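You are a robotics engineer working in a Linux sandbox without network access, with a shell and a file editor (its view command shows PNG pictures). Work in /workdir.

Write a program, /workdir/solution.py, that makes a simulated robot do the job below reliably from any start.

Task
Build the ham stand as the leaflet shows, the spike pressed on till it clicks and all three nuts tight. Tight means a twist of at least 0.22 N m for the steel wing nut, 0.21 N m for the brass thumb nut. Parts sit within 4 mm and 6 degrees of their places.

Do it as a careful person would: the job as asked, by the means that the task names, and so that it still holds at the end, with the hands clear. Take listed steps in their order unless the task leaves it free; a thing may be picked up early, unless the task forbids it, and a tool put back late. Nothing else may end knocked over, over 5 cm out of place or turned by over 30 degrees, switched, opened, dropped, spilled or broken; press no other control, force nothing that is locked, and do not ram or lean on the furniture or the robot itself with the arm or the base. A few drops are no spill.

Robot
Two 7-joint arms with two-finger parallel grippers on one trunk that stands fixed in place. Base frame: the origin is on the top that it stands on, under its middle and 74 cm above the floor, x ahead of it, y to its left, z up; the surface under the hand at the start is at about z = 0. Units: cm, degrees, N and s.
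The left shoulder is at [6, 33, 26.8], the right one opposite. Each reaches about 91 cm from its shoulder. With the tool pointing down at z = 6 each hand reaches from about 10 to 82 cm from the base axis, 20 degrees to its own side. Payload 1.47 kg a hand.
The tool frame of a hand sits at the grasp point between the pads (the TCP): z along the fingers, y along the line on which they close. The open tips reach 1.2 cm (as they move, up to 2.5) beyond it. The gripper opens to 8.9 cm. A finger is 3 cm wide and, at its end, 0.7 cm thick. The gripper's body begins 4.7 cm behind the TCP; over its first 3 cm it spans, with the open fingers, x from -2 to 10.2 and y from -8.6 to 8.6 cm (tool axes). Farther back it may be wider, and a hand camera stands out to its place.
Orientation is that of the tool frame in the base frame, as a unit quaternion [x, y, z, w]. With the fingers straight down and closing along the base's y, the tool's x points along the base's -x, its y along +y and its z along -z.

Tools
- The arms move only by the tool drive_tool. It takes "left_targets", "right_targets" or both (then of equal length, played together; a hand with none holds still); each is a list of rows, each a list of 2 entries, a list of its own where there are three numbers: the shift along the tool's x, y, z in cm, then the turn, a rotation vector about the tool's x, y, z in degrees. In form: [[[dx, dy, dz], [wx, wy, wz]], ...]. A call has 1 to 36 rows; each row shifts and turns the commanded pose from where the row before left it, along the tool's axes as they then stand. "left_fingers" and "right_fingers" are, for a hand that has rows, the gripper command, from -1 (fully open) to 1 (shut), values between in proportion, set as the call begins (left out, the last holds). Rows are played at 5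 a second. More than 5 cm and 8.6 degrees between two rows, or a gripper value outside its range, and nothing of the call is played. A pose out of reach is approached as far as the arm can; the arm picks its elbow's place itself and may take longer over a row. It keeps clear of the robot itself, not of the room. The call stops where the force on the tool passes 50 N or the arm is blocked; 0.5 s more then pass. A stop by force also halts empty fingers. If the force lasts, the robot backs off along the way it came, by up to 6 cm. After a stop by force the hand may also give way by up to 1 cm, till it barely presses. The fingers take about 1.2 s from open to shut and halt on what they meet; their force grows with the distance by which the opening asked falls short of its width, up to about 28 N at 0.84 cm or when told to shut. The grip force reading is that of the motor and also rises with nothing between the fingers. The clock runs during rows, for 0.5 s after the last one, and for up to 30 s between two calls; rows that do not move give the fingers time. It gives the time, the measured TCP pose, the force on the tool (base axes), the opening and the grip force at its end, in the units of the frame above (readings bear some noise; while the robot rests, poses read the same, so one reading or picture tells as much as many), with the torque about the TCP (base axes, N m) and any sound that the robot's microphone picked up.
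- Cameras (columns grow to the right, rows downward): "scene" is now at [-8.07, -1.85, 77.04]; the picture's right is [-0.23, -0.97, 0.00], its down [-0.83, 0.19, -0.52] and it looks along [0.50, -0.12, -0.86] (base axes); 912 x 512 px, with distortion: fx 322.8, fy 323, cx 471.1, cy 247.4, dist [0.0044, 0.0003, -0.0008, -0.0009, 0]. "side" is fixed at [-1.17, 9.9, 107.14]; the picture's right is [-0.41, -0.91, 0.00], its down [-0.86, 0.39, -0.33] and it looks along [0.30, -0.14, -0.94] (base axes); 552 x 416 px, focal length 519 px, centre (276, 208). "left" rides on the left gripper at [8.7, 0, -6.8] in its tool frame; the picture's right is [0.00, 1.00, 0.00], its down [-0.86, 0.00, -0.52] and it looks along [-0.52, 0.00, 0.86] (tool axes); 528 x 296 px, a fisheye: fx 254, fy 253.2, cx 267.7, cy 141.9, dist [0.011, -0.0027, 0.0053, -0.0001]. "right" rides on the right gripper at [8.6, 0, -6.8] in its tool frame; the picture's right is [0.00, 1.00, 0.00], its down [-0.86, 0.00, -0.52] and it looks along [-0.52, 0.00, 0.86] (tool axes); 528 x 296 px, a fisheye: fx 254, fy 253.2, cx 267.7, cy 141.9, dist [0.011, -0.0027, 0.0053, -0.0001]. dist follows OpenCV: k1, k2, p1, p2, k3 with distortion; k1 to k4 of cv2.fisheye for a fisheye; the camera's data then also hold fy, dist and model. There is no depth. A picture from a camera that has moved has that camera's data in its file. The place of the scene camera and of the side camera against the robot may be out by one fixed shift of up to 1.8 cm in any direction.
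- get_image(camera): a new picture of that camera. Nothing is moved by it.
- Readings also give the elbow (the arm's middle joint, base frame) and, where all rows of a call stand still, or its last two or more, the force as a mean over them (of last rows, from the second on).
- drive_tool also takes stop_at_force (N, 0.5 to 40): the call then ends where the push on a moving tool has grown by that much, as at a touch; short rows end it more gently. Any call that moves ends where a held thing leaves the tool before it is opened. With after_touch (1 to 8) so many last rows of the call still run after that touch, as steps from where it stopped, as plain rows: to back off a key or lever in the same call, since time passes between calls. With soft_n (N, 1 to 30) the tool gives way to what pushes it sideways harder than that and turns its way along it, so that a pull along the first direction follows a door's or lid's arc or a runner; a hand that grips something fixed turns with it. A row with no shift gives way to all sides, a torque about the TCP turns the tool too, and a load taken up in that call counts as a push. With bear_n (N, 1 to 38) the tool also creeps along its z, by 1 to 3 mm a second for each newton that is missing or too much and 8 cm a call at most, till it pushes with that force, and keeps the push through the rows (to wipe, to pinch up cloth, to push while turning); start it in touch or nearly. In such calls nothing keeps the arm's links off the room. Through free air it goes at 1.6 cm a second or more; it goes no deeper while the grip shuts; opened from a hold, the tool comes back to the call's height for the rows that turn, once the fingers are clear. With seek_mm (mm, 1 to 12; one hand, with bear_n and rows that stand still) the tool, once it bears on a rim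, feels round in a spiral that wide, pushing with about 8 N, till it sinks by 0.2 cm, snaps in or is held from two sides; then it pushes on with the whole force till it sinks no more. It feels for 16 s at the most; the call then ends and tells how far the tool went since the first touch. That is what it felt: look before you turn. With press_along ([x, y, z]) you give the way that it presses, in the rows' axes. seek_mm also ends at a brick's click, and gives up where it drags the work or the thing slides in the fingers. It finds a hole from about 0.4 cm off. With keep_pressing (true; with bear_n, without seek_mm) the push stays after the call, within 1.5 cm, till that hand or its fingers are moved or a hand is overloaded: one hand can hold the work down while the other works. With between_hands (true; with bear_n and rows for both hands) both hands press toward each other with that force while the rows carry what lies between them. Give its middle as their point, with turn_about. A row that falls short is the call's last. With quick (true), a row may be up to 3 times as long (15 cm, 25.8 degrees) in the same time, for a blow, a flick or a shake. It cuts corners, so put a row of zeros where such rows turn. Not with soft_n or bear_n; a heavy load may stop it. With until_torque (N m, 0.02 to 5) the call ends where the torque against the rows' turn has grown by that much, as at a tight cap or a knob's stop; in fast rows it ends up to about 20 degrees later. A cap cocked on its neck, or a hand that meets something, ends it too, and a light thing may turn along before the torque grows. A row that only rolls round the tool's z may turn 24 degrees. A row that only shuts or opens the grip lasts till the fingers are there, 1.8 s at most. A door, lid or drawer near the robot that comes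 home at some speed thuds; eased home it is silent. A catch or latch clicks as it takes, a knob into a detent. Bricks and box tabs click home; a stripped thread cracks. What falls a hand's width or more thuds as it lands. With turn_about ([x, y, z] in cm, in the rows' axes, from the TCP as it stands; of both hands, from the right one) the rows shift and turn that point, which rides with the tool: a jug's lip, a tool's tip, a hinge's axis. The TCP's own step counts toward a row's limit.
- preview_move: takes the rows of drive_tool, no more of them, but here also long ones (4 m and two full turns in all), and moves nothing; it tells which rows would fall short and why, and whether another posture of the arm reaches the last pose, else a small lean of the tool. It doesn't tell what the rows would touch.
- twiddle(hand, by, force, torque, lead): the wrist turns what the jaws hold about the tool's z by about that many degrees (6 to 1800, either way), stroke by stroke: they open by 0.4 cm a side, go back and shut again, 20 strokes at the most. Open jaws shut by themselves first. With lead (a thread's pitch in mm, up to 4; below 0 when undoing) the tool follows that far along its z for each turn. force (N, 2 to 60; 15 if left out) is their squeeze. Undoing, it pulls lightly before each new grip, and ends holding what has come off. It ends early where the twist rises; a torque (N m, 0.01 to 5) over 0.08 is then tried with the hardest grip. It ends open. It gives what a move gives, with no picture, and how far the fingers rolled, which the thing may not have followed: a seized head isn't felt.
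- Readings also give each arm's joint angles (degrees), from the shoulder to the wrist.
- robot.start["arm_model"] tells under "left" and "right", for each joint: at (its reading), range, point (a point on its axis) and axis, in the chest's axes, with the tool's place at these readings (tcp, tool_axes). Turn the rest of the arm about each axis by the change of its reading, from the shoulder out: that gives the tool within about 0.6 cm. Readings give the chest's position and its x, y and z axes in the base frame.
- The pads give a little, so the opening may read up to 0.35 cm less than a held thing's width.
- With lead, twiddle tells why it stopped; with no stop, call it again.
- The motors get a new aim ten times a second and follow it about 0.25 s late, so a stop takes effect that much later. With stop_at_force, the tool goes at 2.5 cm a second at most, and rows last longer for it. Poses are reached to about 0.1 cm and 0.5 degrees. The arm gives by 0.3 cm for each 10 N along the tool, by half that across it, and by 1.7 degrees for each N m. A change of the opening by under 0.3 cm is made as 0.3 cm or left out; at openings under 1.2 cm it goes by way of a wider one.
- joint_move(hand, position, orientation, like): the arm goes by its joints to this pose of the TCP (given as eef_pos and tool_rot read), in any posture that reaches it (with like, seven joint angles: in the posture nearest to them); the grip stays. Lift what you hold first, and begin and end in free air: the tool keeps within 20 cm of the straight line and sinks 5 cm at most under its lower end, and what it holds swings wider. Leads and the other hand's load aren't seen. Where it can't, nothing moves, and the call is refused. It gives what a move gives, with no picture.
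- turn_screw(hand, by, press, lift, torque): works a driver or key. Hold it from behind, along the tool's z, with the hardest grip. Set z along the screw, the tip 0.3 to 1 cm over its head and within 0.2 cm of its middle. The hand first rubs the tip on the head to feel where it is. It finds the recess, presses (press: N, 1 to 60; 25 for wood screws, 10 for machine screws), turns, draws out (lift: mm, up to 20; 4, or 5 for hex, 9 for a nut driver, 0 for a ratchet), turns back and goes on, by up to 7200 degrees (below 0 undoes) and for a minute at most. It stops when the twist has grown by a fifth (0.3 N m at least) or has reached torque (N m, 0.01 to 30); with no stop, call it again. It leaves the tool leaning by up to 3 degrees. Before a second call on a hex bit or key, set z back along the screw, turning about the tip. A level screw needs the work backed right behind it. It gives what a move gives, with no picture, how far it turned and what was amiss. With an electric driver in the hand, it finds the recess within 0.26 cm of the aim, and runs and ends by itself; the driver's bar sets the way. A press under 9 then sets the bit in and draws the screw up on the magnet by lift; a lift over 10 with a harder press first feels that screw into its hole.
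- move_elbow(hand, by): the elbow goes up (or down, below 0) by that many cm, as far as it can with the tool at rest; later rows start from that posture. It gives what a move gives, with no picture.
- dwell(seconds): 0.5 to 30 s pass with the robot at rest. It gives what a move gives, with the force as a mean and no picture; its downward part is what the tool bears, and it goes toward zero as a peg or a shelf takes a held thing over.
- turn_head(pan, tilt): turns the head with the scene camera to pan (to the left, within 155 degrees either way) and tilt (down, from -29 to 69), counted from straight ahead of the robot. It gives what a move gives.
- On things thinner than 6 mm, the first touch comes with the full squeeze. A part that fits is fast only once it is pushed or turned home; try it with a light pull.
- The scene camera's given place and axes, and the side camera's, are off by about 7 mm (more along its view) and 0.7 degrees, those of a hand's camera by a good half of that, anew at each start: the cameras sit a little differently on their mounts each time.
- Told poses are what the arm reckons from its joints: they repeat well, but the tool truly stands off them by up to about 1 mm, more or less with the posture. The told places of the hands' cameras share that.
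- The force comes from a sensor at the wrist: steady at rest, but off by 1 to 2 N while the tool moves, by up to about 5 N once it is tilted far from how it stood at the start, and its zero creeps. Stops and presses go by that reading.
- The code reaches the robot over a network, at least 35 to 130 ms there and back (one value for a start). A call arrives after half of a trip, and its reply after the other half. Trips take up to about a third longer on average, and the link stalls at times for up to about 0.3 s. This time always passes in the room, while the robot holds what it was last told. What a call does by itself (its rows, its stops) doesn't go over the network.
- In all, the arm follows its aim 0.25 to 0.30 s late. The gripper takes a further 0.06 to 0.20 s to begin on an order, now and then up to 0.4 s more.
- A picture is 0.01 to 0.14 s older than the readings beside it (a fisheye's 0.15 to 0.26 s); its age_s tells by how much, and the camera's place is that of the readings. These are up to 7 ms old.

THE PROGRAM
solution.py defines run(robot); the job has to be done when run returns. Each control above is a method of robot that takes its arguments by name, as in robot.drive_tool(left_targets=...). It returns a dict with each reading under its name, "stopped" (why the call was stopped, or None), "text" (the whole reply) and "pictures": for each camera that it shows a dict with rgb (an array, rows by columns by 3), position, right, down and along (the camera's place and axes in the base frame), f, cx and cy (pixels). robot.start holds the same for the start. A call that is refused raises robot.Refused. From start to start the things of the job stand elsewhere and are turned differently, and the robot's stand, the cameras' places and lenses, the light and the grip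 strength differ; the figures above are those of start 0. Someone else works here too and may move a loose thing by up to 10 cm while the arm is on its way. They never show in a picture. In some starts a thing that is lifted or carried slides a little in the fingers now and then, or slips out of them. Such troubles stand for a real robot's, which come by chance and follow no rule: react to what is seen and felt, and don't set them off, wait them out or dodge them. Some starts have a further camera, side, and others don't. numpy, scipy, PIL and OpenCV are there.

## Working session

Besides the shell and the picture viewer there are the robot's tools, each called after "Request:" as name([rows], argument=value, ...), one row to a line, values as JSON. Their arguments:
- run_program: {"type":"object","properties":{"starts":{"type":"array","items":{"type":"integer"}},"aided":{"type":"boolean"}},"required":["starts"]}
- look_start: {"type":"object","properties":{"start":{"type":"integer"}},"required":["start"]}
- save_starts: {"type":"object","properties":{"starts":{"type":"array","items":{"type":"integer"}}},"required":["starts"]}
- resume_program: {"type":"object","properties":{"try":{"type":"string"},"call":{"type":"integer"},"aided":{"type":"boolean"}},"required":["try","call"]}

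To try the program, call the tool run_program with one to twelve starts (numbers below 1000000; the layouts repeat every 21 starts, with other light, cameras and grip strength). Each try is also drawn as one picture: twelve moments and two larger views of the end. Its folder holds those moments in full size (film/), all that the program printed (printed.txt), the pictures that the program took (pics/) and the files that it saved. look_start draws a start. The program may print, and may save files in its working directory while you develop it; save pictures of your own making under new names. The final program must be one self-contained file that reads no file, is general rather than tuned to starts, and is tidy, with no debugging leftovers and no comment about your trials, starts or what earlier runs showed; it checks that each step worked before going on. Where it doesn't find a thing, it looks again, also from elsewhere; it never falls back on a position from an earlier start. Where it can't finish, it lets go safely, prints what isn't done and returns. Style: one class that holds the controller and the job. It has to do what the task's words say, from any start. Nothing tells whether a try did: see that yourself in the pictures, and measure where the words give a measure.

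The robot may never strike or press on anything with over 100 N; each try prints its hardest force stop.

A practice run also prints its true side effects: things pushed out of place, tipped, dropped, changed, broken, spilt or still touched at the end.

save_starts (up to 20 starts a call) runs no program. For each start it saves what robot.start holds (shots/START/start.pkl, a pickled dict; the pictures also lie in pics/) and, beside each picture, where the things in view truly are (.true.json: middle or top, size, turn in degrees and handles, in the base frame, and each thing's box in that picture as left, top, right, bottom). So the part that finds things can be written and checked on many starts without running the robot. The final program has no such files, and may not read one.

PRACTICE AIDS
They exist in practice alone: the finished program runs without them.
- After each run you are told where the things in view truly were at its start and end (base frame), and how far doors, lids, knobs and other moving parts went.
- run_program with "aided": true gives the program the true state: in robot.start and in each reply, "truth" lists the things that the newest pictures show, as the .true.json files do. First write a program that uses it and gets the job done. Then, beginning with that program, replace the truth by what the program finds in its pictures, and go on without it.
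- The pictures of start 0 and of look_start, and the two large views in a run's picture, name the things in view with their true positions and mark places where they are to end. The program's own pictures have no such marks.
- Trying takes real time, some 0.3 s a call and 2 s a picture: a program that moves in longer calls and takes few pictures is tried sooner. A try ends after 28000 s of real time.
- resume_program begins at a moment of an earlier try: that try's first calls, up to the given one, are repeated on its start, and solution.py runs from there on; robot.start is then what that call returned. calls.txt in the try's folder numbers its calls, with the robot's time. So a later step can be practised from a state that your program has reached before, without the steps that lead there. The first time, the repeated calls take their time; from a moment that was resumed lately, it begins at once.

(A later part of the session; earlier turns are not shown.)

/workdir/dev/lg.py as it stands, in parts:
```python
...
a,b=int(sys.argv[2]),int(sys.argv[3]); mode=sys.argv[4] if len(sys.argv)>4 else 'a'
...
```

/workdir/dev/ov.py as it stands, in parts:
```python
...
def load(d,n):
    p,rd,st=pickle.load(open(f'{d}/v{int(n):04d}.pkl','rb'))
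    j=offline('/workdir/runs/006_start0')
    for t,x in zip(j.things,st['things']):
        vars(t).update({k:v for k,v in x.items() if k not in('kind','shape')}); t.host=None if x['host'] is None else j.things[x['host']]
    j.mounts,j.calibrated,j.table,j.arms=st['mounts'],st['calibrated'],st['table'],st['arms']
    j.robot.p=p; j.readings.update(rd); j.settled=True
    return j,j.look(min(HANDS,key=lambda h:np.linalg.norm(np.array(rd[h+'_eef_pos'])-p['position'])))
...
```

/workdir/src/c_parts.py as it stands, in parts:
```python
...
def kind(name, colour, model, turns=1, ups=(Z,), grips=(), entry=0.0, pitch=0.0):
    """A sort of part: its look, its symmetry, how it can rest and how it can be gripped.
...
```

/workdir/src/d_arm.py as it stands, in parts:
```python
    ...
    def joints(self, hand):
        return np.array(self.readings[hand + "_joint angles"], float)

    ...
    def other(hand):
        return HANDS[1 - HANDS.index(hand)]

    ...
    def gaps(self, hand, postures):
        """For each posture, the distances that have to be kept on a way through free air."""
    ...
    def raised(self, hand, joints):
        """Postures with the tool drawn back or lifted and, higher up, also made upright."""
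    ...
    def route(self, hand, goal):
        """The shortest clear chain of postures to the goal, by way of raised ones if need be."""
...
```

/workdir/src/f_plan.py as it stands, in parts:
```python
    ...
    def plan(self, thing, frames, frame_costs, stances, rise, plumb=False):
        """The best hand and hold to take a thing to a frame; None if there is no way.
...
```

```bash
cd /workdir; cat dev/devbase.py dev/x1.py dev/x2.py dev/lg.py dev/ov.py dev/t10.py; cat dev/par2.sh par2.sh 2>/dev/null; ls runs; ls runs/025* | head -30
```

```text
import pickle,os
np.set_printoptions(precision=2, suppress=True, linewidth=170)
TN={'ham stand board':BOARD,'wooden upright':UPRIGHT,'dark brace':BRACE,'steel spacer':SPACER,'hoof saddle':SADDLE,'clamp bar':BAR,'red drip cup':CUP,'black cradle':CRADLE,'steel wing nut':WING_NUT,'brass thumb nut':THUMB_NUT,'blunt spike':SPIKE,'leaflet':LEAFLET}
def truepose(t):
    k=TN[t['name']]; y=t['yaw']+(-90 if k is WING_NUT else 18 if k is THUMB_NUT else 0)
    return shift(*t['centre'][:2])@turn(Z,y+(180 if k in(SPIKE,WING_NUT) else 0))@k.rests[0]
class Counter:
    def __init__(s,robot): s.r=robot; s.n=0; s.start=robot.start; s.Refused=robot.Refused; s.log=open('log.txt','w'); s.truth=None
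    def __getattr__(s,name):
        def f(**kw):
            s.n+=1
            try: r=getattr(s.r,name)(**kw)
            except s.Refused as e:
                s.log.write(f'{s.n} {name} REFUSED {e} {kw}\n'); s.log.flush(); raise
            if r.get('truth'): s.truth=r['truth']
            k={a:(f'{len(b)}x{np.round(b[0],2).tolist()}' if a.endswith('targets') else np.round(b,2).tolist() if isinstance(b,list) else b) for a,b in kw.items()}
            extra=[l for l in [l.split('; the commanded')[0] for l in r['text'].split('\n')] if not l.startswith(('left_','right_','chest','head','time','left joints allow','right joints allow'))] if name!='get_image' else ''
            h=kw.get('hand') or ('left' if 'left_targets' in kw else 'right' if 'right_targets' in kw else None)
            st=' '.join(str(r.get(h+x)) for x in('_eef_pos','_ft_force','_wrist_torque','_width')) if h else ''
            s.log.write(f"{s.n} t={r.get('time')} {name} {k} -> {st} {extra}\n"); s.log.flush()
            return r
        return f
class Dev(HamStand):
    def __init__(s,robot):
        robot=Counter(robot)
        if 'arm_model' not in robot.start: robot.start=dict(robot.start,**{k:v for k,v in pickle.load(open('/workdir/runs/006_start0/start.pkl','rb')).items() if k=='arm_model'})
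        super().__init__(robot)
    def debug(s,*a): s.robot.log.write('   # '+' '.join(map(str,a))+'\n'); s.robot.log.flush()
    def look(s,hand):
        v=super().look(hand)
        pickle.dump((v.lens,{k:x for k,x in s.readings.items() if k!='pictures'},dict(s.state(),truth=s.robot.truth)),open(f'v{s.robot.n:04d}.pkl','wb'))
        return v
    def state(s):
        ix=lambda t:None if t is None else [u is t for u in s.things].index(True)
        return dict(things=[dict(vars(t),kind=None,shape=None,host=ix(t.host)) for t in s.things],mounts=s.mounts,calibrated=s.calibrated,table=s.table,arms=s.arms)
    def restore(s,st):
        for t,d in zip(s.things,st['things']):
            vars(t).update({k:v for k,v in d.items() if k not in('kind','shape')}); t.host=None if d['host'] is None else s.things[d['host']]
        s.mounts,s.calibrated,s.table,s.arms=st['mounts'],st['calibrated'],st['table'],st['arms']
    def checkpoint(s,name,extra=None):
        pickle.dump((s.state(),extra,s.robot.n),open(f'cp_{name}.pkl','wb')); s.debug(f'[cp {name} call {s.robot.n}]')
    def resume(s,d,name):
        st,extra,s.robot.n=pickle.load(open(f'/workdir/runs/{d}/cp_{name}.pkl','rb')); s.restore(st); return extra
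    def resume_view(s,d,n):
        s.restore(pickle.load(open(f'/workdir/runs/{d}/v{n:04d}.pkl','rb'))[2]); s.robot.n=n
    def report(s):
        s.checkpoint('survey'); tr=[t for t in (s.robot.start.get('truth') or []) if t['name'] in TN]; out=[]
        pickle.dump(tr,open('truth.pkl','wb'))
        for th in s.things:
            if th.pose is None: out.append('NONE '+th.kind.name); continue
            e=min([(np.linalg.norm(carry(th.pose,th.shape.middle[None])-carry(truepose(t),th.shape.middle[None])),min(gap_between(th.pose,truepose(t)@q)[1] for q in th.kind.symmetries)) for t in tr if TN[t['name']] is th.kind],default=(0,0))
            if not th.sure or e[0]>.7 or (e[1]>14 and not th.kind.round): out.append(f"{th.kind.name}{'' if th.sure else '?'} {e[0]:.1f} {e[1]:.0f}")
        if out: print('survey:',', '.join(out))
    def off(s,th,host,seat):
        at=s.tool(th.hand)@th.grip; S=host.pose@seat
        return f"{host.pose[:3,:3].T@(at-S)[:3,3]} {host.pose[:3,:3].T@S[:3,:3]@turn_between(S,at)} F{s.force(th.hand)}"
def show(r): return [l[:70] for l in r['text'].split('\n') if not l.startswith(('left','right','chest','head'))]
class Stop(Exception): pass
class Data(Dev):
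    dropped=None; nd=0; sb=[]
    def debug(s,*a):
        super().debug(*a)
        if a[0]=='DROP': s.dropped=next(t for t in s.things if t.hand and t.kind.name==a[1]); print('DROP',s.robot.n,*a[1:])
        if a[0]=='SETBACK':
            s.sb.append((sum(t.done for t in s.things),str(a[1])))
            if s.sb[-3:]==[s.sb[-1]]*3 and 'left the f' not in s.sb[-1][1] or s.readings['time']>2300: raise Stop(s.sb[-1])
    def look(s,hand):
        v=super().look(hand); v.truth=s.robot.truth; v.n=s.robot.n; return v
    def search(s):
        if s.dropped is not None:
            th,s.dropped=s.dropped,None
            V=[v for h in HANDS for v in s.overview(h,46)]; C=[]
            known=[carry(t.pose,t.shape.middle[None])[0] for t in s.things if t.kind is th.kind and t.sure]
            tr=[t for v in V for t in v.truth if TN.get(t['name']) is th.kind and all(np.linalg.norm(k-t['centre'])>2 for k in known)]
            if tr:
                c=np.array(tr[-1]['centre']); print('  lies at',c,tr[-1].get('size'),'on board',carry(inverse(s.board.pose),c[None])[0])
                for h in s.nearest_hands(c):
                    tools=[viewpoint(c,hd+60*k,lean,23+1.3*th.shape.radius+f) for k,(lean,f) in enumerate([(35,0),(20,0),(20,8),(35,16)]) for hd in (0,120,240)]
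                    C+=s.views_from(h,tools,5-len(C)) if len(C)<3 else []
            else: print('  not in view')
            pickle.dump((s.things.index(th) if 0 else [t is th for t in s.things].index(True),[v.n for v in V],[v.n for v in C],tr[-1] if tr else None),open(f'drop{s.nd}.pkl','wb')); s.nd+=1
        super().search()
def run(robot):
    j=Data(robot)
    try: j.build()
    except Exception as e:
        import traceback; print('EXC',traceback.format_exc()[-250:] if not isinstance(e,(Stop,RuntimeError)) else e)
    print('done',sum(t.done for t in j.things))
def run(robot):
    j=Dev(robot); j.resume_view('023_start2',168)
    th=next(t for t in j.things if t.kind is SPIKE); th.host=j.board; th.seat=inverse(j.board.pose)@th.plan.goal
    try: j.finish(th)
    except RuntimeError as e: print(e)
# lg.py run from to [mode]: compact log
import sys,re,glob
d=glob.glob(f'/workdir/runs/{sys.argv[1]}')[0] if glob.glob(f'/workdir/runs/{sys.argv[1]}') else glob.glob(f'/workdir/runs/{sys.argv[1]}*')[0]
a,b=int(sys.argv[2]),int(sys.argv[3]); mode=sys.argv[4] if len(sys.argv)>4 else 'a'
n=0
for l in open(d+'/log.txt'):
    l=l.rstrip()
    if not l.startswith('   #'):
        n=int(l.split()[0])
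        if not a<=n<=b: continue
        if mode=='d' and not ('stopped' in l or 'heard' in l or 'REFUSED' in l or 'reach' in l): continue
        if ' dwell ' in l and l.endswith('[]'): continue
        if 'get_image' in l: print(n,'pic',l.split("'")[3][0]) if mode=='a' else 0; continue
        l=re.sub(r"\{'hand': '(\w)\w+', 'position.*\} ->",r'\1',l)
        l=l.replace('drive_tool','D').replace('joint_move','J').replace("_targets'",'').replace("'",'').replace('0.0,','0,').replace('0.0]','0]').replace(', ',' ').replace('stop_at_force','saf').replace('[0 0 0]','0').replace('-0 ','0 ')
        print(l[:260])
    elif a<=n<=b: print(f' {n}#',re.sub(r'\s+',' ',l[4:])[:200])
# ov.py out cols scale crop(y0,y1,x0,x1 in the turned picture)|- draw(0/1) run n1 n2 ...
from off import *
def load(d,n):
    p,rd,st=pickle.load(open(f'{d}/v{int(n):04d}.pkl','rb'))
    j=offline('/workdir/runs/006_start0')
    for t,x in zip(j.things,st['things']):
        vars(t).update({k:v for k,v in x.items() if k not in('kind','shape')}); t.host=None if x['host'] is None else j.things[x['host']]
    j.mounts,j.calibrated,j.table,j.arms=st['mounts'],st['calibrated'],st['table'],st['arms']
    j.robot.p=p; j.readings.update(rd); j.settled=True
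    return j,j.look(min(HANDS,key=lambda h:np.linalg.norm(np.array(rd[h+'_eef_pos'])-p['position'])))
def draw(j,v,sc,things=None,on=True):
    im=cv2.resize(np.ascontiguousarray(v.lens['rgb'][...,::-1]),None,fx=sc,fy=sc,interpolation=cv2.INTER_CUBIC)
    for t in (things or j.things) if on else ():
        if t.pose is None: continue
        at=j.tool(t.hand)@t.grip if t.hand else t.pose
        c=j.open_edges(v,t,at)
        for u in j.project(v,carry(at,t.shape.points[c])) if len(c) else (): cv2.circle(im,tuple(((u+.5)*sc-.5).round().astype(int)),0 if sc<2.5 else 1,(0,0,255) if t.hand else (0,255,0),-1)
    return np.ascontiguousarray(im[::-1,::-1])
def sheet(ims,cols,out):
    while len(ims)%cols: ims.append(np.zeros_like(ims[0]))
    cv2.imwrite(out,np.vstack([np.hstack(ims[i:i+cols]) for i in range(0,len(ims),cols)]))
if __name__=='__main__':
    out,cols,sc,crop,on,d=sys.argv[1:7]; sc=float(sc); ims=[]
    d=glob.glob(f'/workdir/runs/{d}*')[0]
    for n in sys.argv[7:]:
        j,v=load(d,n); im=draw(j,v,sc,on=on=='1')
        if crop!='-': y0,y1,x0,x1=[int(a*sc) for a in eval(crop)]; im=np.ascontiguousarray(im[y0:y1,x0:x1])
        cv2.putText(im,n,(5,20),0,0.6,(0,255,255),2); ims.append(im)
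    sheet(ims,int(cols),'/workdir/tmp/'+out)
from ov import *
def fromcp(d,name):
    st=pickle.load(open(f'/workdir/runs/{d}/cp_{name}.pkl','rb')); n=st[2]
    fs=[int(f[-8:-4]) for f in sorted(glob.glob(f'/workdir/runs/{d}/v0*.pkl'))]
    j,v=load('/workdir/runs/'+d,max(k for k in fs if k<=n)); st=st[0]
    for t,x in zip(j.things,st['things']):
        vars(t).update({k:v for k,v in x.items() if k not in('kind','shape')}); t.host=None if x['host'] is None else j.things[x['host']]
    j.mounts,j.calibrated,j.table,j.arms=st['mounts'],st['calibrated'],st['table'],st['arms']
    return j
if __name__=='__main__':
    j=fromcp('023_start3','done0'); th=j.things[3]; th.pose=shift(42,44); seat=j.board.pose@STEPS[1][2]; print(seat[:3,3])
    for hand in HANDS:
      for yaw in range(0,360,30):
        tool=seat@turn(Z,yaw)@shift(z=0.35+fingertip(1.6))@DOWN
        things=j.obstacles([th]); fixed=[t for t in things if t.host or t is j.board]
        c,q=j.postures(hand,np.array([[shift(z=3.4)@tool,tool,tool@shift(z=-7)]]),[th])[::-1]
        print(hand,yaw,'room',j.room(j.hand_shape(3.2),tool[None],fixed,1),j.room(j.hand_shape(3.2),tool[None],things,1),'pillar',j.pillar_room(tool[None]),'post',c)
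# par2.sh script "args a" "args b"
export OMP_NUM_THREADS=1 OPENBLAS_NUM_THREADS=1; cd /workdir/dev; set -f
(python3 $1 $2 > ../tmp/a.txt 2>&1 & python3 $1 $3 > ../tmp/b.txt 2>&1; wait); cat ../tmp/a.txt ../tmp/b.txt
003_start0
004_start0
005_start0
006_start0
006_start8
007_start1
007_start10
007_start11
007_start2
007_start3
007_start4
007_start5
007_start6
007_start7
007_start9
008_start12
008_start13
008_start14
008_start15
008_start16
008_start17
008_start18
008_start19
008_start20
009_start0
009_start4
010_start7
011_start7
012_start4
013_start4
014_start4
015_start4
016_start4
017_start4
018_start4
019_start4
020_start12
020_start13
020_start18
020_start2
020_start7
020_start9
021_start12
021_start13
021_start18
021_start2
021_start7
021_start9
022_start7
023_start0
023_start1
023_start2
023_start3
023_start4
023_start5
024_start2
025_start0
025_start1
025_start10
025_start11
025_start2
025_start3
025_start4
025_start5
025_start6
025_start7
025_start8
025_start9
runs/025_start0:
calls.txt
cp_done0.pkl
cp_done1.pkl
cp_done10.pkl
cp_done2.pkl
cp_done3.pkl
cp_done4.pkl
cp_done5.pkl
cp_done6.pkl
cp_done7.pkl
cp_done8.pkl
cp_done9.pkl
cp_in0.pkl
cp_in1.pkl
cp_in10.pkl
cp_in2.pkl
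cp_in3.pkl
cp_in4.pkl
cp_in5.pkl
cp_in6.pkl
cp_in7.pkl
cp_in8.pkl
cp_in9.pkl
cp_survey.pkl
film
film.png
log.txt
pics
printed.txt
```

View /workdir/runs/025_start2/film.png

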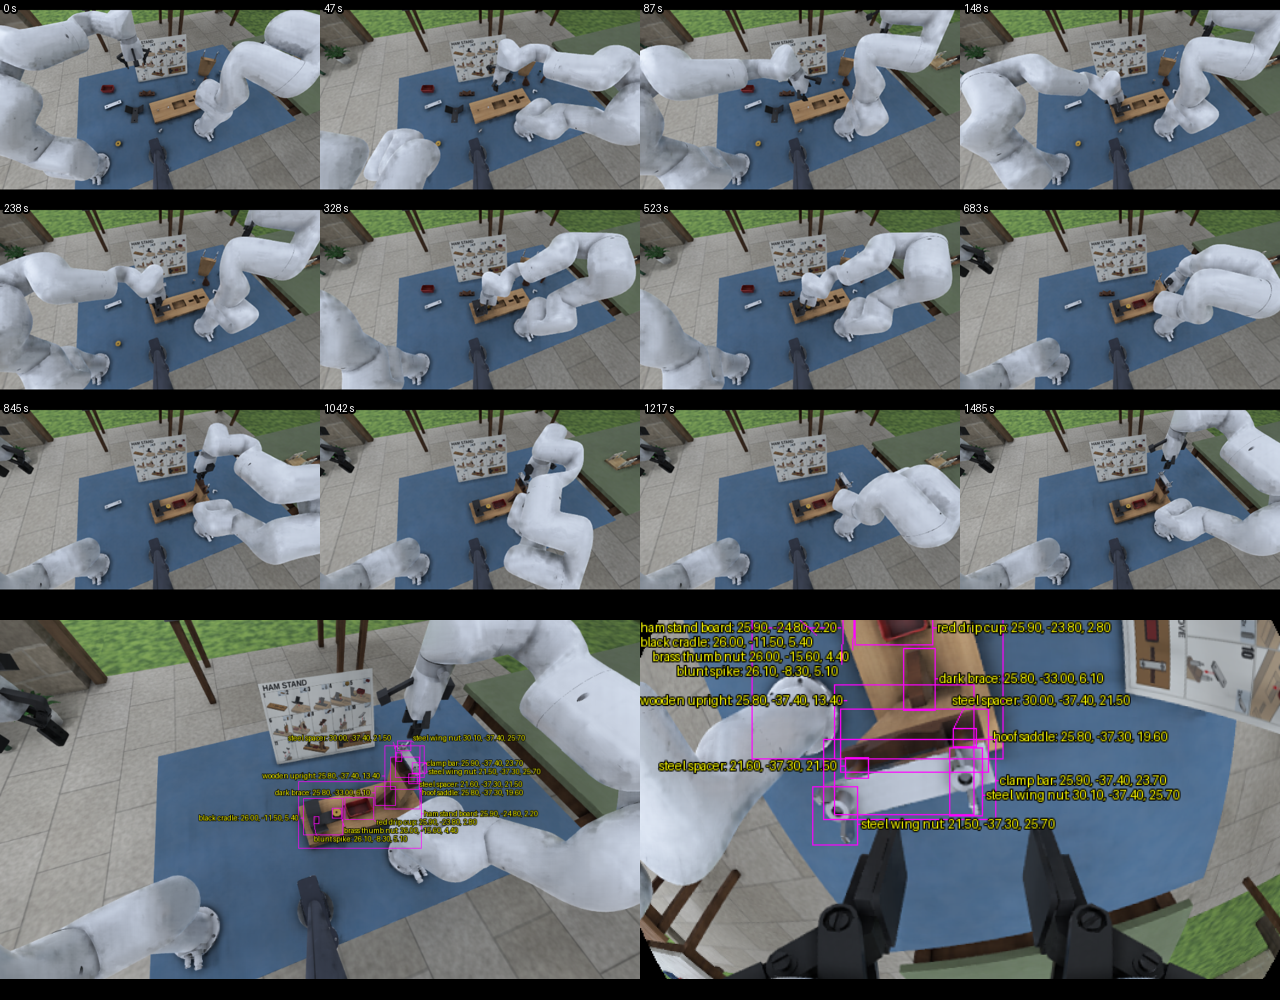

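```bash
cd /workdir; cat runs/025_start2/printed.txt; du -sh runs; df -h /workdir | tail -1; grep -c . runs/025_start*/log.txt; tail -3 runs/025_start2/calls.txt; cat dev/off.py
```

```text
Setback: the brass thumb nut is no longer where it was.
Setback: no clear way for the right arm.
Setback: no clear way for the right arm.
done 13
3.6G	runs
/dev/vda        252G  5.1G   77G   7% /
runs/025_start0/log.txt:1025
runs/025_start1/log.txt:1154
runs/025_start10/log.txt:719
runs/025_start11/log.txt:1637
runs/025_start2/log.txt:1233
runs/025_start3/log.txt:725
runs/025_start4/log.txt:591
runs/025_start5/log.txt:343
runs/025_start6/log.txt:700
runs/025_start7/log.txt:621
runs/025_start8/log.txt:571
runs/025_start9/log.txt:1815
878 1481.4 s drive_tool
879 1483.0 s drive_tool
880 1484.7 s drive_tool
# offline harness: the class on recorded pictures
import sys,pickle,glob,time,os
def source(extra=()):
    return ''.join(open('/workdir/'+f).read() for f in ['src/a_geom.py','src/b_robot.py','src/c_parts.py','src/c2_pictures.py','src/c3_head.py','src/d_arm.py','src/e_vision.py','src/f_plan.py','src/g_track.py','src/h_job.py',*extra])
exec(source())
exec(open('/workdir/dev/lib.py').read().split('\n',2)[2])
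class Fake:
    def get_image(s,camera): return {'pictures':{camera:s.p}}
def offline(d):
    r=Fake(); r.start=pickle.load(open(d+'/start.pkl','rb')); return HamStand(r)
def replay(j,f):
    p,rd,_=pickle.load(open(f,'rb')); j.robot.p=p; j.readings.update(rd); j.settled=True
    return j.look('left' if np.linalg.norm(np.array(rd['left_eef_pos'])-p['position'])<np.linalg.norm(np.array(rd['right_eef_pos'])-p['position']) else 'right')
def new(kind,at=None): return Record(kind=kind,shape=kind.shape,pose=at,hand=None,grip=None,host=None,seat=None)
def err(kind,A,B):
    m=kind.shape.middle[None]; a=min(gap_between(A,B@s)[1] for s in kind.symmetries)
    if kind is SPIKE: a=np.degrees(np.arccos(np.clip(A[:3,2]@B[:3,2],-1,1)))
    return np.linalg.norm(carry(A,m)-carry(B,m)),a

def truemap(j,tr):
    for t in tr:
        k=TN[t['name']]; next(u for u in j.things if u.kind is k and u.pose is None).pose=truepose(t)
HamStand.debug=lambda s,*a: print('   #',*a) if os.environ.get('V') else None
```

```bash
cd /workdir; for s in 0 1 2 3 5 6 9 10 11; do echo "== $s"; python3 - <<EOF
import re
L=open('runs/025_start$s/log.txt').read().split('\n'); n=0; last=''; lv=0
for l in L:
    if l and not l.startswith('   #'):
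        n=int(l.split()[0]); 
        if 'get_image' in l: lv=n
        if 'REFUSED' in l: print(n,l[:330])
    elif 'plan ' in l: last=l[4:70]
    elif 'no clear way' in l: print(n,'view',lv,l[12:],'|',last)
EOF
done
```

```text
== 0
603 view 602  no clear way for the right arm |  plan wing nut left False 12.0 2.39 [38.   20.    0.96]
606 view 602  no clear way for the right arm |  plan wing nut left False 12.1 2.39 [38.   20.    0.96]
== 1
396 view 395  no clear way for the left arm |  plan brace left True 3.4 1.6 [21.11 -1.99  1.61]
== 2
198 view 195  no clear way for the right arm |  plan brass thumb nut right True 8.8 3.06 [ 25.95 -15.7    3.48]
606 view 606  no clear way for the right arm |  plan wing nut right False 9.4 4.18 [ 34.   -60.     0.29]
== 3
471 view 471  no clear way for the right arm |  plan brace right True 5.2 1.6 [ 22.98 -15.76   1.66]
== 5
123 123 joint_move REFUSED it found no way there; nothing moved {'hand': 'left', 'position': [27.200185523591273, 23.99999941155179, 7.980896666385263], 'orientation': [-3.553847868055412e-08, 0.8433916018706231, -1.061741919548037e-07, -0.5372993633851543], 'like': [-46.5672084619178, 47.38845412671665, 60.0, 124.2893341781243, -13
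== 6
516 view 515  no clear way for the right arm |  plan brace right True 6.7 1.6 [ 23.25 -30.61   1.58]
522 view 515  no clear way for the right arm |  plan brace right True 7.7 1.6 [ 23.25 -30.61   1.58]
525 view 515  no clear way for the right arm |  plan brace right True 8.2 1.6 [ 23.25 -30.61   1.58]
== 9
776 view 776  no clear way for the right arm |  plan wing nut right False 10.3 4.18 [ 38.   -52.     0.22]
874 view 874  no clear way for the right arm |  plan wing nut right False 5.3 4.18 [ 38.   -60.     0.22]
== 10
376 view 375  no clear way for the left arm |  plan brace left True 8.7 1.6 [19.8  -5.54  1.55]
== 11
1076 view 1072  no clear way for the left arm |  plan wing nut left False 15.3 4.18 [58.   56.    0.29]
1183 1183 joint_move REFUSED it found no way there; nothing moved {'hand': 'right', 'position': [46.847282983035456, -25.936614027481504, 16.25861565656234], 'orientation': [-0.5780797111684379, 0.7342417339180679, -0.07852020166415868, 0.3471995127286674], 'like': [28.43333333333333, -17.200000000000003, -10.93333333333333, 155.7333
1210 1210 joint_move REFUSED it found no way there; nothing moved {'hand': 'right', 'position': [32.02058801909442, 0.47478943812893704, 47.32840859902221], 'orientation': [0.8014954614128428, -0.1173169425347283, 0.04701311829366211, -0.584492538050935], 'like': [65.69229815973533, -48.220611658194954, -14.933333333333334, 146.44485
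1211 1211 joint_move REFUSED it found no way there; nothing moved {'hand': 'right', 'position': [54.75211970555783, -10.676767172773786, 44.981924479395204], 'orientation': [0.7599061601539083, -0.33818529750231546, 0.26653176900499004, -0.48696421678033336], 'like': [45.208149745127685, -23.132910684338363, -14.75, 133.1242913243295
1212 1212 joint_move REFUSED it found no way there; nothing moved {'hand': 'right', 'position': [59.56762637481685, -30.569598652932243, 44.98192447939522], 'orientation': [0.6814157468089674, -0.4769688120698926, 0.35455198269579113, -0.42716065347816895], 'like': [23.2081497451277, -23.13291068433835, -14.75, 133.12429132432948, 52
1213 1213 joint_move REFUSED it found no way there; nothing moved {'hand': 'right', 'position': [45.61186701955585, -17.73475765606308, 47.40046727498181], 'orientation': [0.740758113358304, -0.32566648433275, 0.20127108816998945, -0.5520042640623906], 'like': [34.219223619801525, -47.965458743646174, -14.75, 146.15864299007498, 52.1
1214 1214 joint_move REFUSED it found no way there; nothing moved {'hand': 'right', 'position': [47.81990021254049, -40.32333186654857, 47.40046727498179], 'orientation': [0.6267864940773663, -0.5117811371729233, 0.34146767302721676, -0.47814076039757464], 'like': [3.219223619801511, -47.965458743646224, -14.75, 146.158642990075, 52.
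1237 1237 joint_move REFUSED it found no way there; nothing moved {'hand': 'right', 'position': [31.78709452817236, 1.1359612891370716, 51.33716252788265], 'orientation': [0.7927120183451091, -0.09314152347975403, 0.039301540822649285, -0.6011553056108375], 'like': [65.2205705781019, -46.52788174744161, -14.75, 140.56372986974202, 52
1238 1238 joint_move REFUSED it found no way there; nothing moved {'hand': 'right', 'position': [54.19709657573391, -9.441700010818991, 48.81507059966569], 'orientation': [0.7563388710537803, -0.3150431911334266, 0.2516577199518358, -0.5151385171409761], 'like': [45.208581361665395, -24.23711789218911, -14.75, 129.2047215107403, 52.1
1239 1239 joint_move REFUSED it found no way there; nothing moved {'hand': 'right', 'position': [45.6888960509725, -17.027684435952665, 51.33716252788257], 'orientation': [0.7389904520217173, -0.30159708096340176, 0.19852392923684115, -0.5687886796477748], 'like': [34.2205705781019, -46.52788174744159, -14.75, 140.56372986974205, 52.
1240 1240 joint_move REFUSED it found no way there; nothing moved {'hand': 'right', 'position': [59.515682192112266, -29.21654899713177, 48.81507059966569], 'orientation': [0.6823297209242054, -0.4535712205265408, 0.3453271217645261, -0.45765541494380696], 'like': [23.208581361665395, -24.23711789218911, -14.75, 129.20472151074034, 5
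1241 1241 joint_move REFUSED it found no way there; nothing moved {'hand': 'right', 'position': [48.25009660958138, -39.756924707120554, 51.33716252788259], 'orientation': [0.6315153900520628, -0.48811474015061, 0.343305866983887, -0.49504888068708436], 'like': [3.220570578101899, -46.52788174744161, -14.75, 140.56372986974205, 52.18
1242 1242 joint_move REFUSED it found no way there; nothing moved {'hand': 'right', 'position': [31.46940028437676, 1.6081204095288655, 46.40212050908603], 'orientation': [0.8282942728986961, -0.0754772392461337, 0.009566999847232279, -0.5551038248408358], 'like': [61.631258296951714, -43.48584165005169, -14.75, 141.85769157418844, 5
1243 1243 joint_move REFUSED it found no way there; nothing moved {'hand': 'right', 'position': [44.2424941317932, -24.749738010406745, 48.44735500269594], 'orientation': [0.680161850629223, -0.4431693206797766, 0.1270130243125228, -0.5699548243605297], 'like': [16.989757824418817, -51.72990019930266, -14.75, 144.93197456691155, 53.0
1244 1244 joint_move REFUSED it found no way there; nothing moved {'hand': 'right', 'position': [38.95460662284146, 1.2145283866122725, 57.8069199426683], 'orientation': [0.7638464417259218, -0.2737995431866235, -0.07556903091107268, -0.5795358014657989], 'like': [53.650000000000006, -31.6, -14.75, 119.75, 52.2, 41.099999999999994, 5
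1245 1245 joint_move REFUSED it found no way there; nothing moved {'hand': 'right', 'position': [66.2569645510557, -30.512583757088166, 37.17633657197442], 'orientation': [-0.5972561622785391, 0.62493901698869, 0.037999540913190556, 0.501290670724988], 'like': [92.2, -16.200000000000003, -94.75, 110.85, 51.5, 40.599999999999994, 51.8
1246 1246 joint_move REFUSED it found no way there; nothing moved {'hand': 'right', 'position': [55.68905655526332, -24.18652816768079, 32.190858319498915], 'orientation': [0.8013730066733512, -0.3486319412675558, 0.3136985613469557, -0.371281949887385], 'like': [12.56666666666667, -20.1, 0.33333333333333215, 141.06666666666666, 82.3
1250 1250 joint_move REFUSED it found no way there; nothing moved {'hand': 'right', 'position': [31.46940028437676, 1.6081204095288655, 46.40212050908603], 'orientation': [0.8282942728986961, -0.0754772392461337, 0.009566999847232279, -0.5551038248408358], 'like': [61.631258296951714, -43.48584165005169, -14.75, 141.85769157418844, 5
1251 1251 joint_move REFUSED it found no way there; nothing moved {'hand': 'right', 'position': [44.2424941317932, -24.749738010406745, 48.44735500269594], 'orientation': [0.680161850629223, -0.4431693206797766, 0.1270130243125228, -0.5699548243605297], 'like': [16.989757824418817, -51.72990019930266, -14.75, 144.93197456691155, 53.0
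1252 1252 joint_move REFUSED it found no way there; nothing moved {'hand': 'right', 'position': [38.95460662284146, 1.2145283866122725, 57.8069199426683], 'orientation': [0.7638464417259218, -0.2737995431866235, -0.07556903091107268, -0.5795358014657989], 'like': [53.650000000000006, -31.6, -14.75, 119.75, 52.2, 41.099999999999994, 5
1253 1253 joint_move REFUSED it found no way there; nothing moved {'hand': 'right', 'position': [66.2569645510557, -30.512583757088166, 37.17633657197442], 'orientation': [-0.5972561622785391, 0.62493901698869, 0.037999540913190556, 0.501290670724988], 'like': [92.2, -16.200000000000003, -94.75, 110.85, 51.5, 40.599999999999994, 51.8
1272 1272 joint_move REFUSED it found no way there; nothing moved {'hand': 'right', 'position': [32.103319847408635, 0.4827303499022264, 47.41175453649181], 'orientation': [0.8005897146617177, -0.11636176366796942, 0.04649429848973135, -0.5859644434109437], 'like': [65.2192236198015, -47.96545874364622, -14.75, 146.158642990075, 52.1
1273 1273 joint_move REFUSED it found no way there; nothing moved {'hand': 'right', 'position': [54.76204837219297, -10.69582916147526, 44.990404999165875], 'orientation': [0.7595524028818009, -0.3386438579911474, 0.26668175072314937, -0.48711531340391073], 'like': [45.208149745127685, -23.132910684338363, -14.75, 133.1242913243295, 
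1274 1274 joint_move REFUSED it found no way there; nothing moved {'hand': 'right', 'position': [59.56969132756718, -30.590991965077524, 44.990404999165875], 'orientation': [0.680980991588131, -0.47735144744128694, 0.3547280394223061, -0.4272803561702329], 'like': [23.2081497451277, -23.13291068433835, -14.75, 133.12429132432948, 52.
1275 1275 joint_move REFUSED it found no way there; nothing moved {'hand': 'right', 'position': [45.623515248861075, -17.75048071652901, 47.41175453649181], 'orientation': [0.7403763008134913, -0.32607803431047244, 0.20139550822186741, -0.552228121342987], 'like': [34.219223619801525, -47.965458743646174, -14.75, 146.15864299007498, 
1276 1276 joint_move REFUSED it found no way there; nothing moved {'hand': 'right', 'position': [47.821786719017965, -40.34280844144439, 47.4117545364918], 'orientation': [0.6263085859340463, -0.5120756843000321, 0.3416473912343361, -0.47832322627771445], 'like': [3.219223619801511, -47.965458743646224, -14.75, 146.158642990075, 52.1
1277 1277 joint_move REFUSED it found no way there; nothing moved {'hand': 'right', 'position': [31.458984929919275, 1.6095959119415397, 46.35154382728348], 'orientation': [0.8284873998617276, -0.07556135153832663, 0.009324866001266658, -0.5548082166822277], 'like': [61.631258296951714, -43.48584165005169, -14.75, 141.90769157418842,
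1278 1278 joint_move REFUSED it found no way there; nothing moved {'hand': 'right', 'position': [44.23939194710219, -24.739873064766115, 48.397418583441564], 'orientation': [0.6802870328467994, -0.4433440770928421, 0.1267006170837918, -0.5697390068073102], 'like': [16.989757824418817, -51.72990019930266, -14.75, 144.98197456691156, 5
1279 1279 joint_move REFUSED it found no way there; nothing moved {'hand': 'right', 'position': [38.95169579884841, 1.220920051177501, 57.75692642632673], 'orientation': [0.7640021016643238, -0.2739655817264917, -0.07577433438992306, -0.5792252575030936], 'like': [53.650000000000006, -31.6, -14.75, 119.8, 52.2, 41.099999999999994, 51
1280 1280 joint_move REFUSED it found no way there; nothing moved {'hand': 'right', 'position': [66.23954172797905, -30.49860003477845, 37.1309754134155], 'orientation': [-0.5973059522324193, 0.625075584358579, 0.03832295643345886, 0.5010363901721141], 'like': [92.2, -16.200000000000003, -94.75, 110.9, 51.5, 40.599999999999994, 51.84
1297 1297 joint_move REFUSED it found no way there; nothing moved {'hand': 'right', 'position': [31.779226592991243, 1.1416050738216086, 51.28568871737044], 'orientation': [0.7929401764617428, -0.09321180670858119, 0.039090547758582575, -0.600857191617839], 'like': [65.2205705781019, -46.52788174744161, -14.75, 140.61372986974203, 52
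1298 1298 joint_move REFUSED it found no way there; nothing moved {'hand': 'right', 'position': [54.189357449095056, -9.440014980604374, 48.762753708706086], 'orientation': [0.7565635666162617, -0.31514142981048265, 0.2514268239267114, -0.5148611473941421], 'like': [45.208581361665395, -24.23711789218911, -14.75, 129.2547215107403, 5
1299 1299 joint_move REFUSED it found no way there; nothing moved {'hand': 'right', 'position': [45.68505867821032, -17.018794482079684, 51.285688717370434], 'orientation': [0.7391915297551148, -0.3017257806276273, 0.19824094239551576, -0.5685577933693988], 'like': [34.2205705781019, -46.52788174744159, -14.75, 140.61372986974203, 52
1300 1300 joint_move REFUSED it found no way there; nothing moved {'hand': 'right', 'position': [59.509137822272805, -29.212087536456128, 48.76275370870607], 'orientation': [0.6825315433730611, -0.45371052821694735, 0.34504754330697285, -0.45742719829903905], 'like': [23.208581361665395, -24.23711789218911, -14.75, 129.25472151074032
1301 1301 joint_move REFUSED it found no way there; nothing moved {'hand': 'right', 'position': [48.251386003857824, -39.747328136275726, 51.28568871737044], 'orientation': [0.631674761190157, -0.48829249475331427, 0.3429714705716366, -0.49490201658194066], 'like': [3.220570578101899, -46.52788174744161, -14.75, 140.61372986974203, 5
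1302 1302 joint_move REFUSED it found no way there; nothing moved {'hand': 'right', 'position': [31.458984929919275, 1.6095959119415397, 46.35154382728348], 'orientation': [0.8284873998617276, -0.07556135153832663, 0.009324866001266658, -0.5548082166822277], 'like': [61.631258296951714, -43.48584165005169, -14.75, 141.90769157418842,
1303 1303 joint_move REFUSED it found no way there; nothing moved {'hand': 'right', 'position': [44.23939194710219, -24.739873064766115, 48.397418583441564], 'orientation': [0.6802870328467994, -0.4433440770928421, 0.1267006170837918, -0.5697390068073102], 'like': [16.989757824418817, -51.72990019930266, -14.75, 144.98197456691156, 5
1305 1305 joint_move REFUSED it found no way there; nothing moved {'hand': 'right', 'position': [38.95169579884841, 1.220920051177501, 57.75692642632673], 'orientation': [0.7640021016643238, -0.2739655817264917, -0.07577433438992306, -0.5792252575030936], 'like': [53.650000000000006, -31.6, -14.75, 119.8, 52.2, 41.099999999999994, 51
1306 1306 joint_move REFUSED it found no way there; nothing moved {'hand': 'right', 'position': [66.23954172797905, -30.49860003477845, 37.1309754134155], 'orientation': [-0.5973059522324193, 0.625075584358579, 0.03832295643345886, 0.5010363901721141], 'like': [92.2, -16.200000000000003, -94.75, 110.9, 51.5, 40.599999999999994, 51.84
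1307 1307 joint_move REFUSED it found no way there; nothing moved {'hand': 'right', 'position': [48.73559879160495, 7.783700395987935, 47.895921182596226], 'orientation': [0.8318064652975076, 0.023257666416745072, 0.1736709546244227, -0.52668347682641], 'like': [35.26666666666667, -9.3, 0.33333333333333215, 112.33333333333333, 69.633
```

```bash
cd /workdir/dev; cat > t16.py <<'EOF'
from ov import *
np.set_printoptions(precision=1,suppress=True,linewidth=170)
for s,n in eval(sys.argv[1]):
    j,v=load(f'/workdir/runs/025_start{s}',n)
    th=next((t for t in j.things if t.hand),None)
    if th is None: print(s,n,'none held'); continue
    h=th.hand; a,b=j.joints(h),th.plan.end
    t=time.time(); r=j.route(h,b)
    print(s,n,h,th.kind.name,None if r is None else len(r),round(time.time()-t,1),'\n  ',a,j.gaps(h,a[None]).T,len(j.raised(h,a)),'\n  ',b,j.gaps(h,b[None]).T,len(j.raised(h,b)), 'other',j.joints(j.other(h)))
EOF
bash par2.sh t16.py "[(2,606),(3,471),(9,776),(9,874)]" "[(1,395),(10,375),(6,515),(11,1072),(0,602)]"; python3 lg.py 025_start11 1176 1190 a | cut -c1-200; python3 lg.py 025_start5 119 124 a | cut -c1-200; grep -n "^118[0-9] " ../runs/025_start11/log.txt | grep -o "like.*" | cut -c1-120
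```

```text
2 606 right wing nut None 6.1 
   [-46.7 -15.    1.6 161.5   0.2  33.3 126.5] [[10.5  3.6 44.7  4.   5.1  4.   4.9]] 23 
   [-132.7   51.7   60.   127.6   19.4   61.3 -129.5] [[10.5  3.5 50.5  4.   5.4  4.   5. ]] 11 other [ -9.8 -25.1   0.1 100.1   0.  104.8 -18.4]
3 471 right brace None 1.1 
   [ -3.   18.8  -0.3 113.9  -0.9  62.1  -3. ] [[10.5 21.8 43.4  4.   6.7  4.   5. ]] 21 
   [ -31.   -15.4   45.   155.2 -139.3  -41.5 -115.1] [[ 7.6  5.4 39.2  1.7  7.4  0.1  5.7]] 9 other [ -9.5 -25.   -0.2 100.   -0.2 105.1 -12.1]
9 776 right wing nut None 3.0 
   [ -45.   -30.9   -4.3  173.8  -11.    34.  -125.4] [[ 8.4  3.8 40.1  4.   5.3  4.   5. ]] 25 
   [-125.8   40.    60.   139.8   37.9   54.4 -141. ] [[10.5  4.4 46.4  4.   5.4  4.   5. ]] 13 other [  34.2   22.6    0.4   77.3   -2.6   77.1 -145. ]
9 874 right wing nut None 4.0 
   [  34.    22.5    1.3   77.5   -2.9   76.5 -144.3] [[10.5 15.6 27.9  4.  26.9  4.  26.6]] 15 
   [-125.8   40.    60.   139.8   37.9   54.4 -141. ] [[10.5  4.4 50.6  4.   5.4  4.   5.1]] 13 other [ -8.8 -25.   -0.7 100.   -0.4 104.9 -89.7]
1 395 left brace None 1.6 
   [ 71.5  49.8   3.2  62.5  -6.7  82.2 -14.4] [[ 8.1 21.8 11.5  2.8  7.4  2.7  5. ]] 10 
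   [ 64.5 -14.1   0.  158.4  17.7  23.4 137. ] [[10.5  6.  28.8  1.9  8.   0.1  5.6]] 21 other [  77.9   11.7 -124.5   95.     1.9   95.1   74.6]
10 375 left brace None 1.0 
   [76.1 47.2 -0.1 63.3 -2.4 84.4 -9.3] [[ 4.6 21.8  8.2  4.   9.5  3.1  4.8]] 10 
   [ 12.2 -20.   60.  149.4  38.4  31.1 142.5] [[10.5  5.  23.9  0.7 10.2 -0.   5.6]] 9 other [  79.    11.5 -125.6   95.1    1.8   95.1  -91.7]
6 515 none held
11 1072 none held
0 602 none held
1177 pic r
 1177#  confirm wing nut 0.89 [0.96 1. ] [0.01 0. 0.01] [-0.17 -0.03 -0.01]
1178 t=1727.6 D {right: 6x[[-0.01 0.02 0.5] [0 0 0]] saf: 6} -> [20.58 -31.87 2.79] [-0.2 0.3 0.7] [-0.02 -0.01 -0.02] 5.76 []
1179 t=1729.5 D {right: 1x[0 0] right_fingers: 1.0} -> [20.57 -31.87 2.78] [-0.4 0.4 0.7] [-0.03 -0.04 -0.02] 4.21 []
 1179#  gripped 4.21 4.18 27.8 [-0.4 0.4 0.7]
1180 t=1731.3 D {right: 6x[[-0.07 0 -0.83] 0]} -> [20.58 -31.86 7.78] [-0.2 0.5 -0.1] [-0.04 -0.02 -0.03] 4.21 []
1182 pic r
 1182#  held wing nut 0.86 [0.94 0.92] [-0.04 -0. 0.03] [-0.2 0.44 0.34]
1183 J REFUSED it found no way there; nothing moved {hand: right position: [46.847282983035456 -25.936614027481504 16.25861565656234] orientation: [-0.5780797111684379 0.7342417339180679 -0.0785202016
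 1183#  SETBACK joint_move was refused: it found no way there; nothing moved
1184 t=1733.7 D {left: 1x[0 0] left_fingers: -1.0} -> [-12.09 27.33 29.01] [-0.1 -0.2 -0.5] [0 0.01 -0.05] 8.89 []
1186 pic r
 1186#  held wing nut 0.87 [0.94 0.92] [-0.03 -0.01 0.03] [-0.08 0.06 0.16]
1187 t=1735.7 J l [-12.1 27.33 29.01] [0.2 -0.3 -0.5] [0.01 0.04 -0.06] 8.89 []
1189 pic l
1190 t=1739.2 J l [10.33 14.37 29.04] [-0.2 -0.2 -0.6] [-0.01 -0.02 -0.05] 8.89 []
119 pic l
 119#  held spike 1.00 [0.41 1. ] [-0.1 0. -0.05] [-0. -1.4 -0.08]
120 t=163.3 J r [36.58 -38.4 47.24] [0.3 -0.1 0.2] [0.02 0.04 -0.01] 6.56 []
121 t=165.7 J l [42.19 24.12 23.7] [-0.1 -0.1 -0.4] [0.03 -0.02 0.01] 1.6 []
122 t=169.1 J l [33.2 26.95 8.49] [0 -0.2 -0.2] [0.02 -0.01 -0.03] 1.6 []
123 J REFUSED it found no way there; nothing moved {hand: left position: [27.200185523591273 23.99999941155179 7.980896666385263] orientation: [-3.553847868055412e-08 0.8433916018706231 -1.06174191954
 123#  SETBACK joint_move was refused: it found no way there; nothing moved
like': [28.43333333333333, -17.200000000000003, -10.93333333333333, 155.73333333333335, 93.30000000000001, 2.56666666666
like': [105.76, -71.26, 30.0, 145.67, 25.41, 103.5, -58.28]} -> [-12.1, 27.33, 29.01] [0.2, -0.3, -0.5] [0.01, 0.04, -0.
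```

```bash
cd /workdir; for s in 2 1 0; do grep -h "# stroke\|# catch" runs/025_start$s/log.txt | awk '{$1="";print}' | grep -B2 -A0 "True" | cut -c1-110 | head -20; echo; done; grep -h "# catch" runs/025_start*/log.txt | cut -c1-100 | head -30; grep -h "DROP" runs/02[35]_start*/printed.txt
```

```text
 stroke 9 0.15 False [0.13, 0.09, 0.04] [-6.8 -4.5 1.9] 2.97
 stroke 10 0.07 False [0.17, 0.04, 0.12] [-3.8 -6.5 3.2] 2.97
 stroke 11 0.02 True [0.19, -0.06, -0.18] [-0.4 0.1 0.4] 2.97
--
 stroke 9 0.13 False [-0.08, -0.06, -0.01] [0.8 1.1 0.2] 1.58
 stroke 10 0.1 False [0.15, -0.11, 0.03] [1.1 1.5 0.3] 1.58
 stroke 11 0.08 True [-0.16, 0.01, -0.08] [-1.1 0.4 0.3] 1.58
--
 stroke 9 0.14 False [-0.16, -0.08, -0.02] [-0.5 1.1 0. ] 1.58
 stroke 10 0.18 False [-0.11, 0.03, 0.02] [0. 1.2 0.1] 1.58
 stroke 11 0.14 True [-0.15, 0.04, -0.08] [-0.3 0.9 0.2] 1.58

 stroke 9 0.15 False [0.1, 0.03, 0.03] [3.5 4.1 0.2] 3.16
 stroke 10 0.1 False [-0.2, -0.08, 0.06] [2.1 3.3 0.1] 3.21
 stroke 11 0.03 True [0.13, 0.1, -0.27] [ 2.3 0. -0.1] 2.97

 stroke 8 0.21 False [0.02, 0.01, 0.03] [-0.5 -4.5 0. ] 3.07
 stroke 9 0.14 False [-0.3, 0.05, 0.04] [-0.1 -5.2 0. ] 2.96
 stroke 10 0.08 True [-0.11, 0.06, -0.19] [-0.1 -0.7 -0.1] 2.96

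   # catch None -0.6 [-1.8 -6.6  1.5] 4.222054090295691
   # catch None -7.2 [-1.   0.7 -0.4] 4.185361270293551
   # catch None -5.0 [-0.7  3.6  1.4] 4.1121052314119195
   # catch None -0.5 [-4.8  4.8  2.2] 4.16508375902224
   # catch None -0.9 [ 0.2  0.1 -1. ] 25.916857764622
   # catch None 0.5 [-3.5 -5.1  2.9] 4.18983021675526
   # catch None -0.2 [-0.8  0.7 -0.1] 25.24334015133014
   # catch None -2.8 [-1.1  1.   0.1] 25.14502283113142
   # catch None -2.4 [3.4 4.6 0.3] 4.256371452200495
   # catch None -2.6 [-3.7 -0.9 -0.6] 4.178073859073585
   # catch None -1.5 [0.1 5.1 1. ] 4.160406810532727
   # catch None -2.6 [-3.1 -2.9 -1.2] 4.2199365133148365
   # catch None -0.8 [0.  3.6 0.7] 4.223845928957879
   # catch None -0.1 [-0.6 -0.1 -0.5] 25.967749433080197
   # catch None 0.2 [-1.  -0.4 -0.3] 27.511037043258632
DROP 153 spike [16.28 41.18  4.88]
DROP 465 upright [ 45.22 -18.61   4.61]
DROP 475 brace [ 51.35 -36.    19.19]
DROP 355 drip cup [30.06 19.73 11.41]
DROP 367 brace [ 39.11 -18.8   20.88]
DROP 112 spike [53.97 60.11 21.47]
```

```bash
cd /workdir; n=$(grep -n "stroke.*True" runs/025_start2/log.txt | head -1 | cut -d: -f1); sed -n "$((n-2)),$((n+2))p" runs/025_start2/log.txt | cut -c1-420
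```

```text
316 t=520.0 drive_tool {'right_targets': '1x[[0, 0, 0], [0, 0, 0]]', 'right_fingers': 1.0} -> [26.1, -15.65, 6.35] [0.3, -2.7, 0.6] [-0.16, 0.08, -0.04] 2.97 []
317 t=521.3 drive_tool {'right_targets': '36x[[0.0, 0.0, 0.0], [-0.0, 0.02, 5.0]]', 'until_torque': 0.3, 'turn_about': [0.09, 0.11, 2.8]} -> [26.09, -15.67, 6.34] [-0.4, 0.1, 0.4] [0.19, -0.06, -0.18] 2.97 ['stopped in row 3 (right hand): the torque grew by the amount asked']
   # stroke 11 0.02 True [0.19, -0.06, -0.18] [-0.4  0.1  0.4] 2.97
318 t=522.5 drive_tool {'right_targets': '1x[[0, 0, 0], [0, 0, 0]]', 'right_fingers': -0.12485939257592804} -> [26.09, -15.66, 6.35] [-0.1, 0.2, 0.0] [-0.03, -0.02, 0.01] 5.02 []
319 t=524.2 drive_tool {'right_targets': '5x[[0.0, -0.01, -1.4], [0.0, 0.0, 0.0]]'} -> [26.03, -15.68, 13.36] [0.0, 0.2, 0.0] [-0.03, 0.0, 0.0] 5.02 []
```

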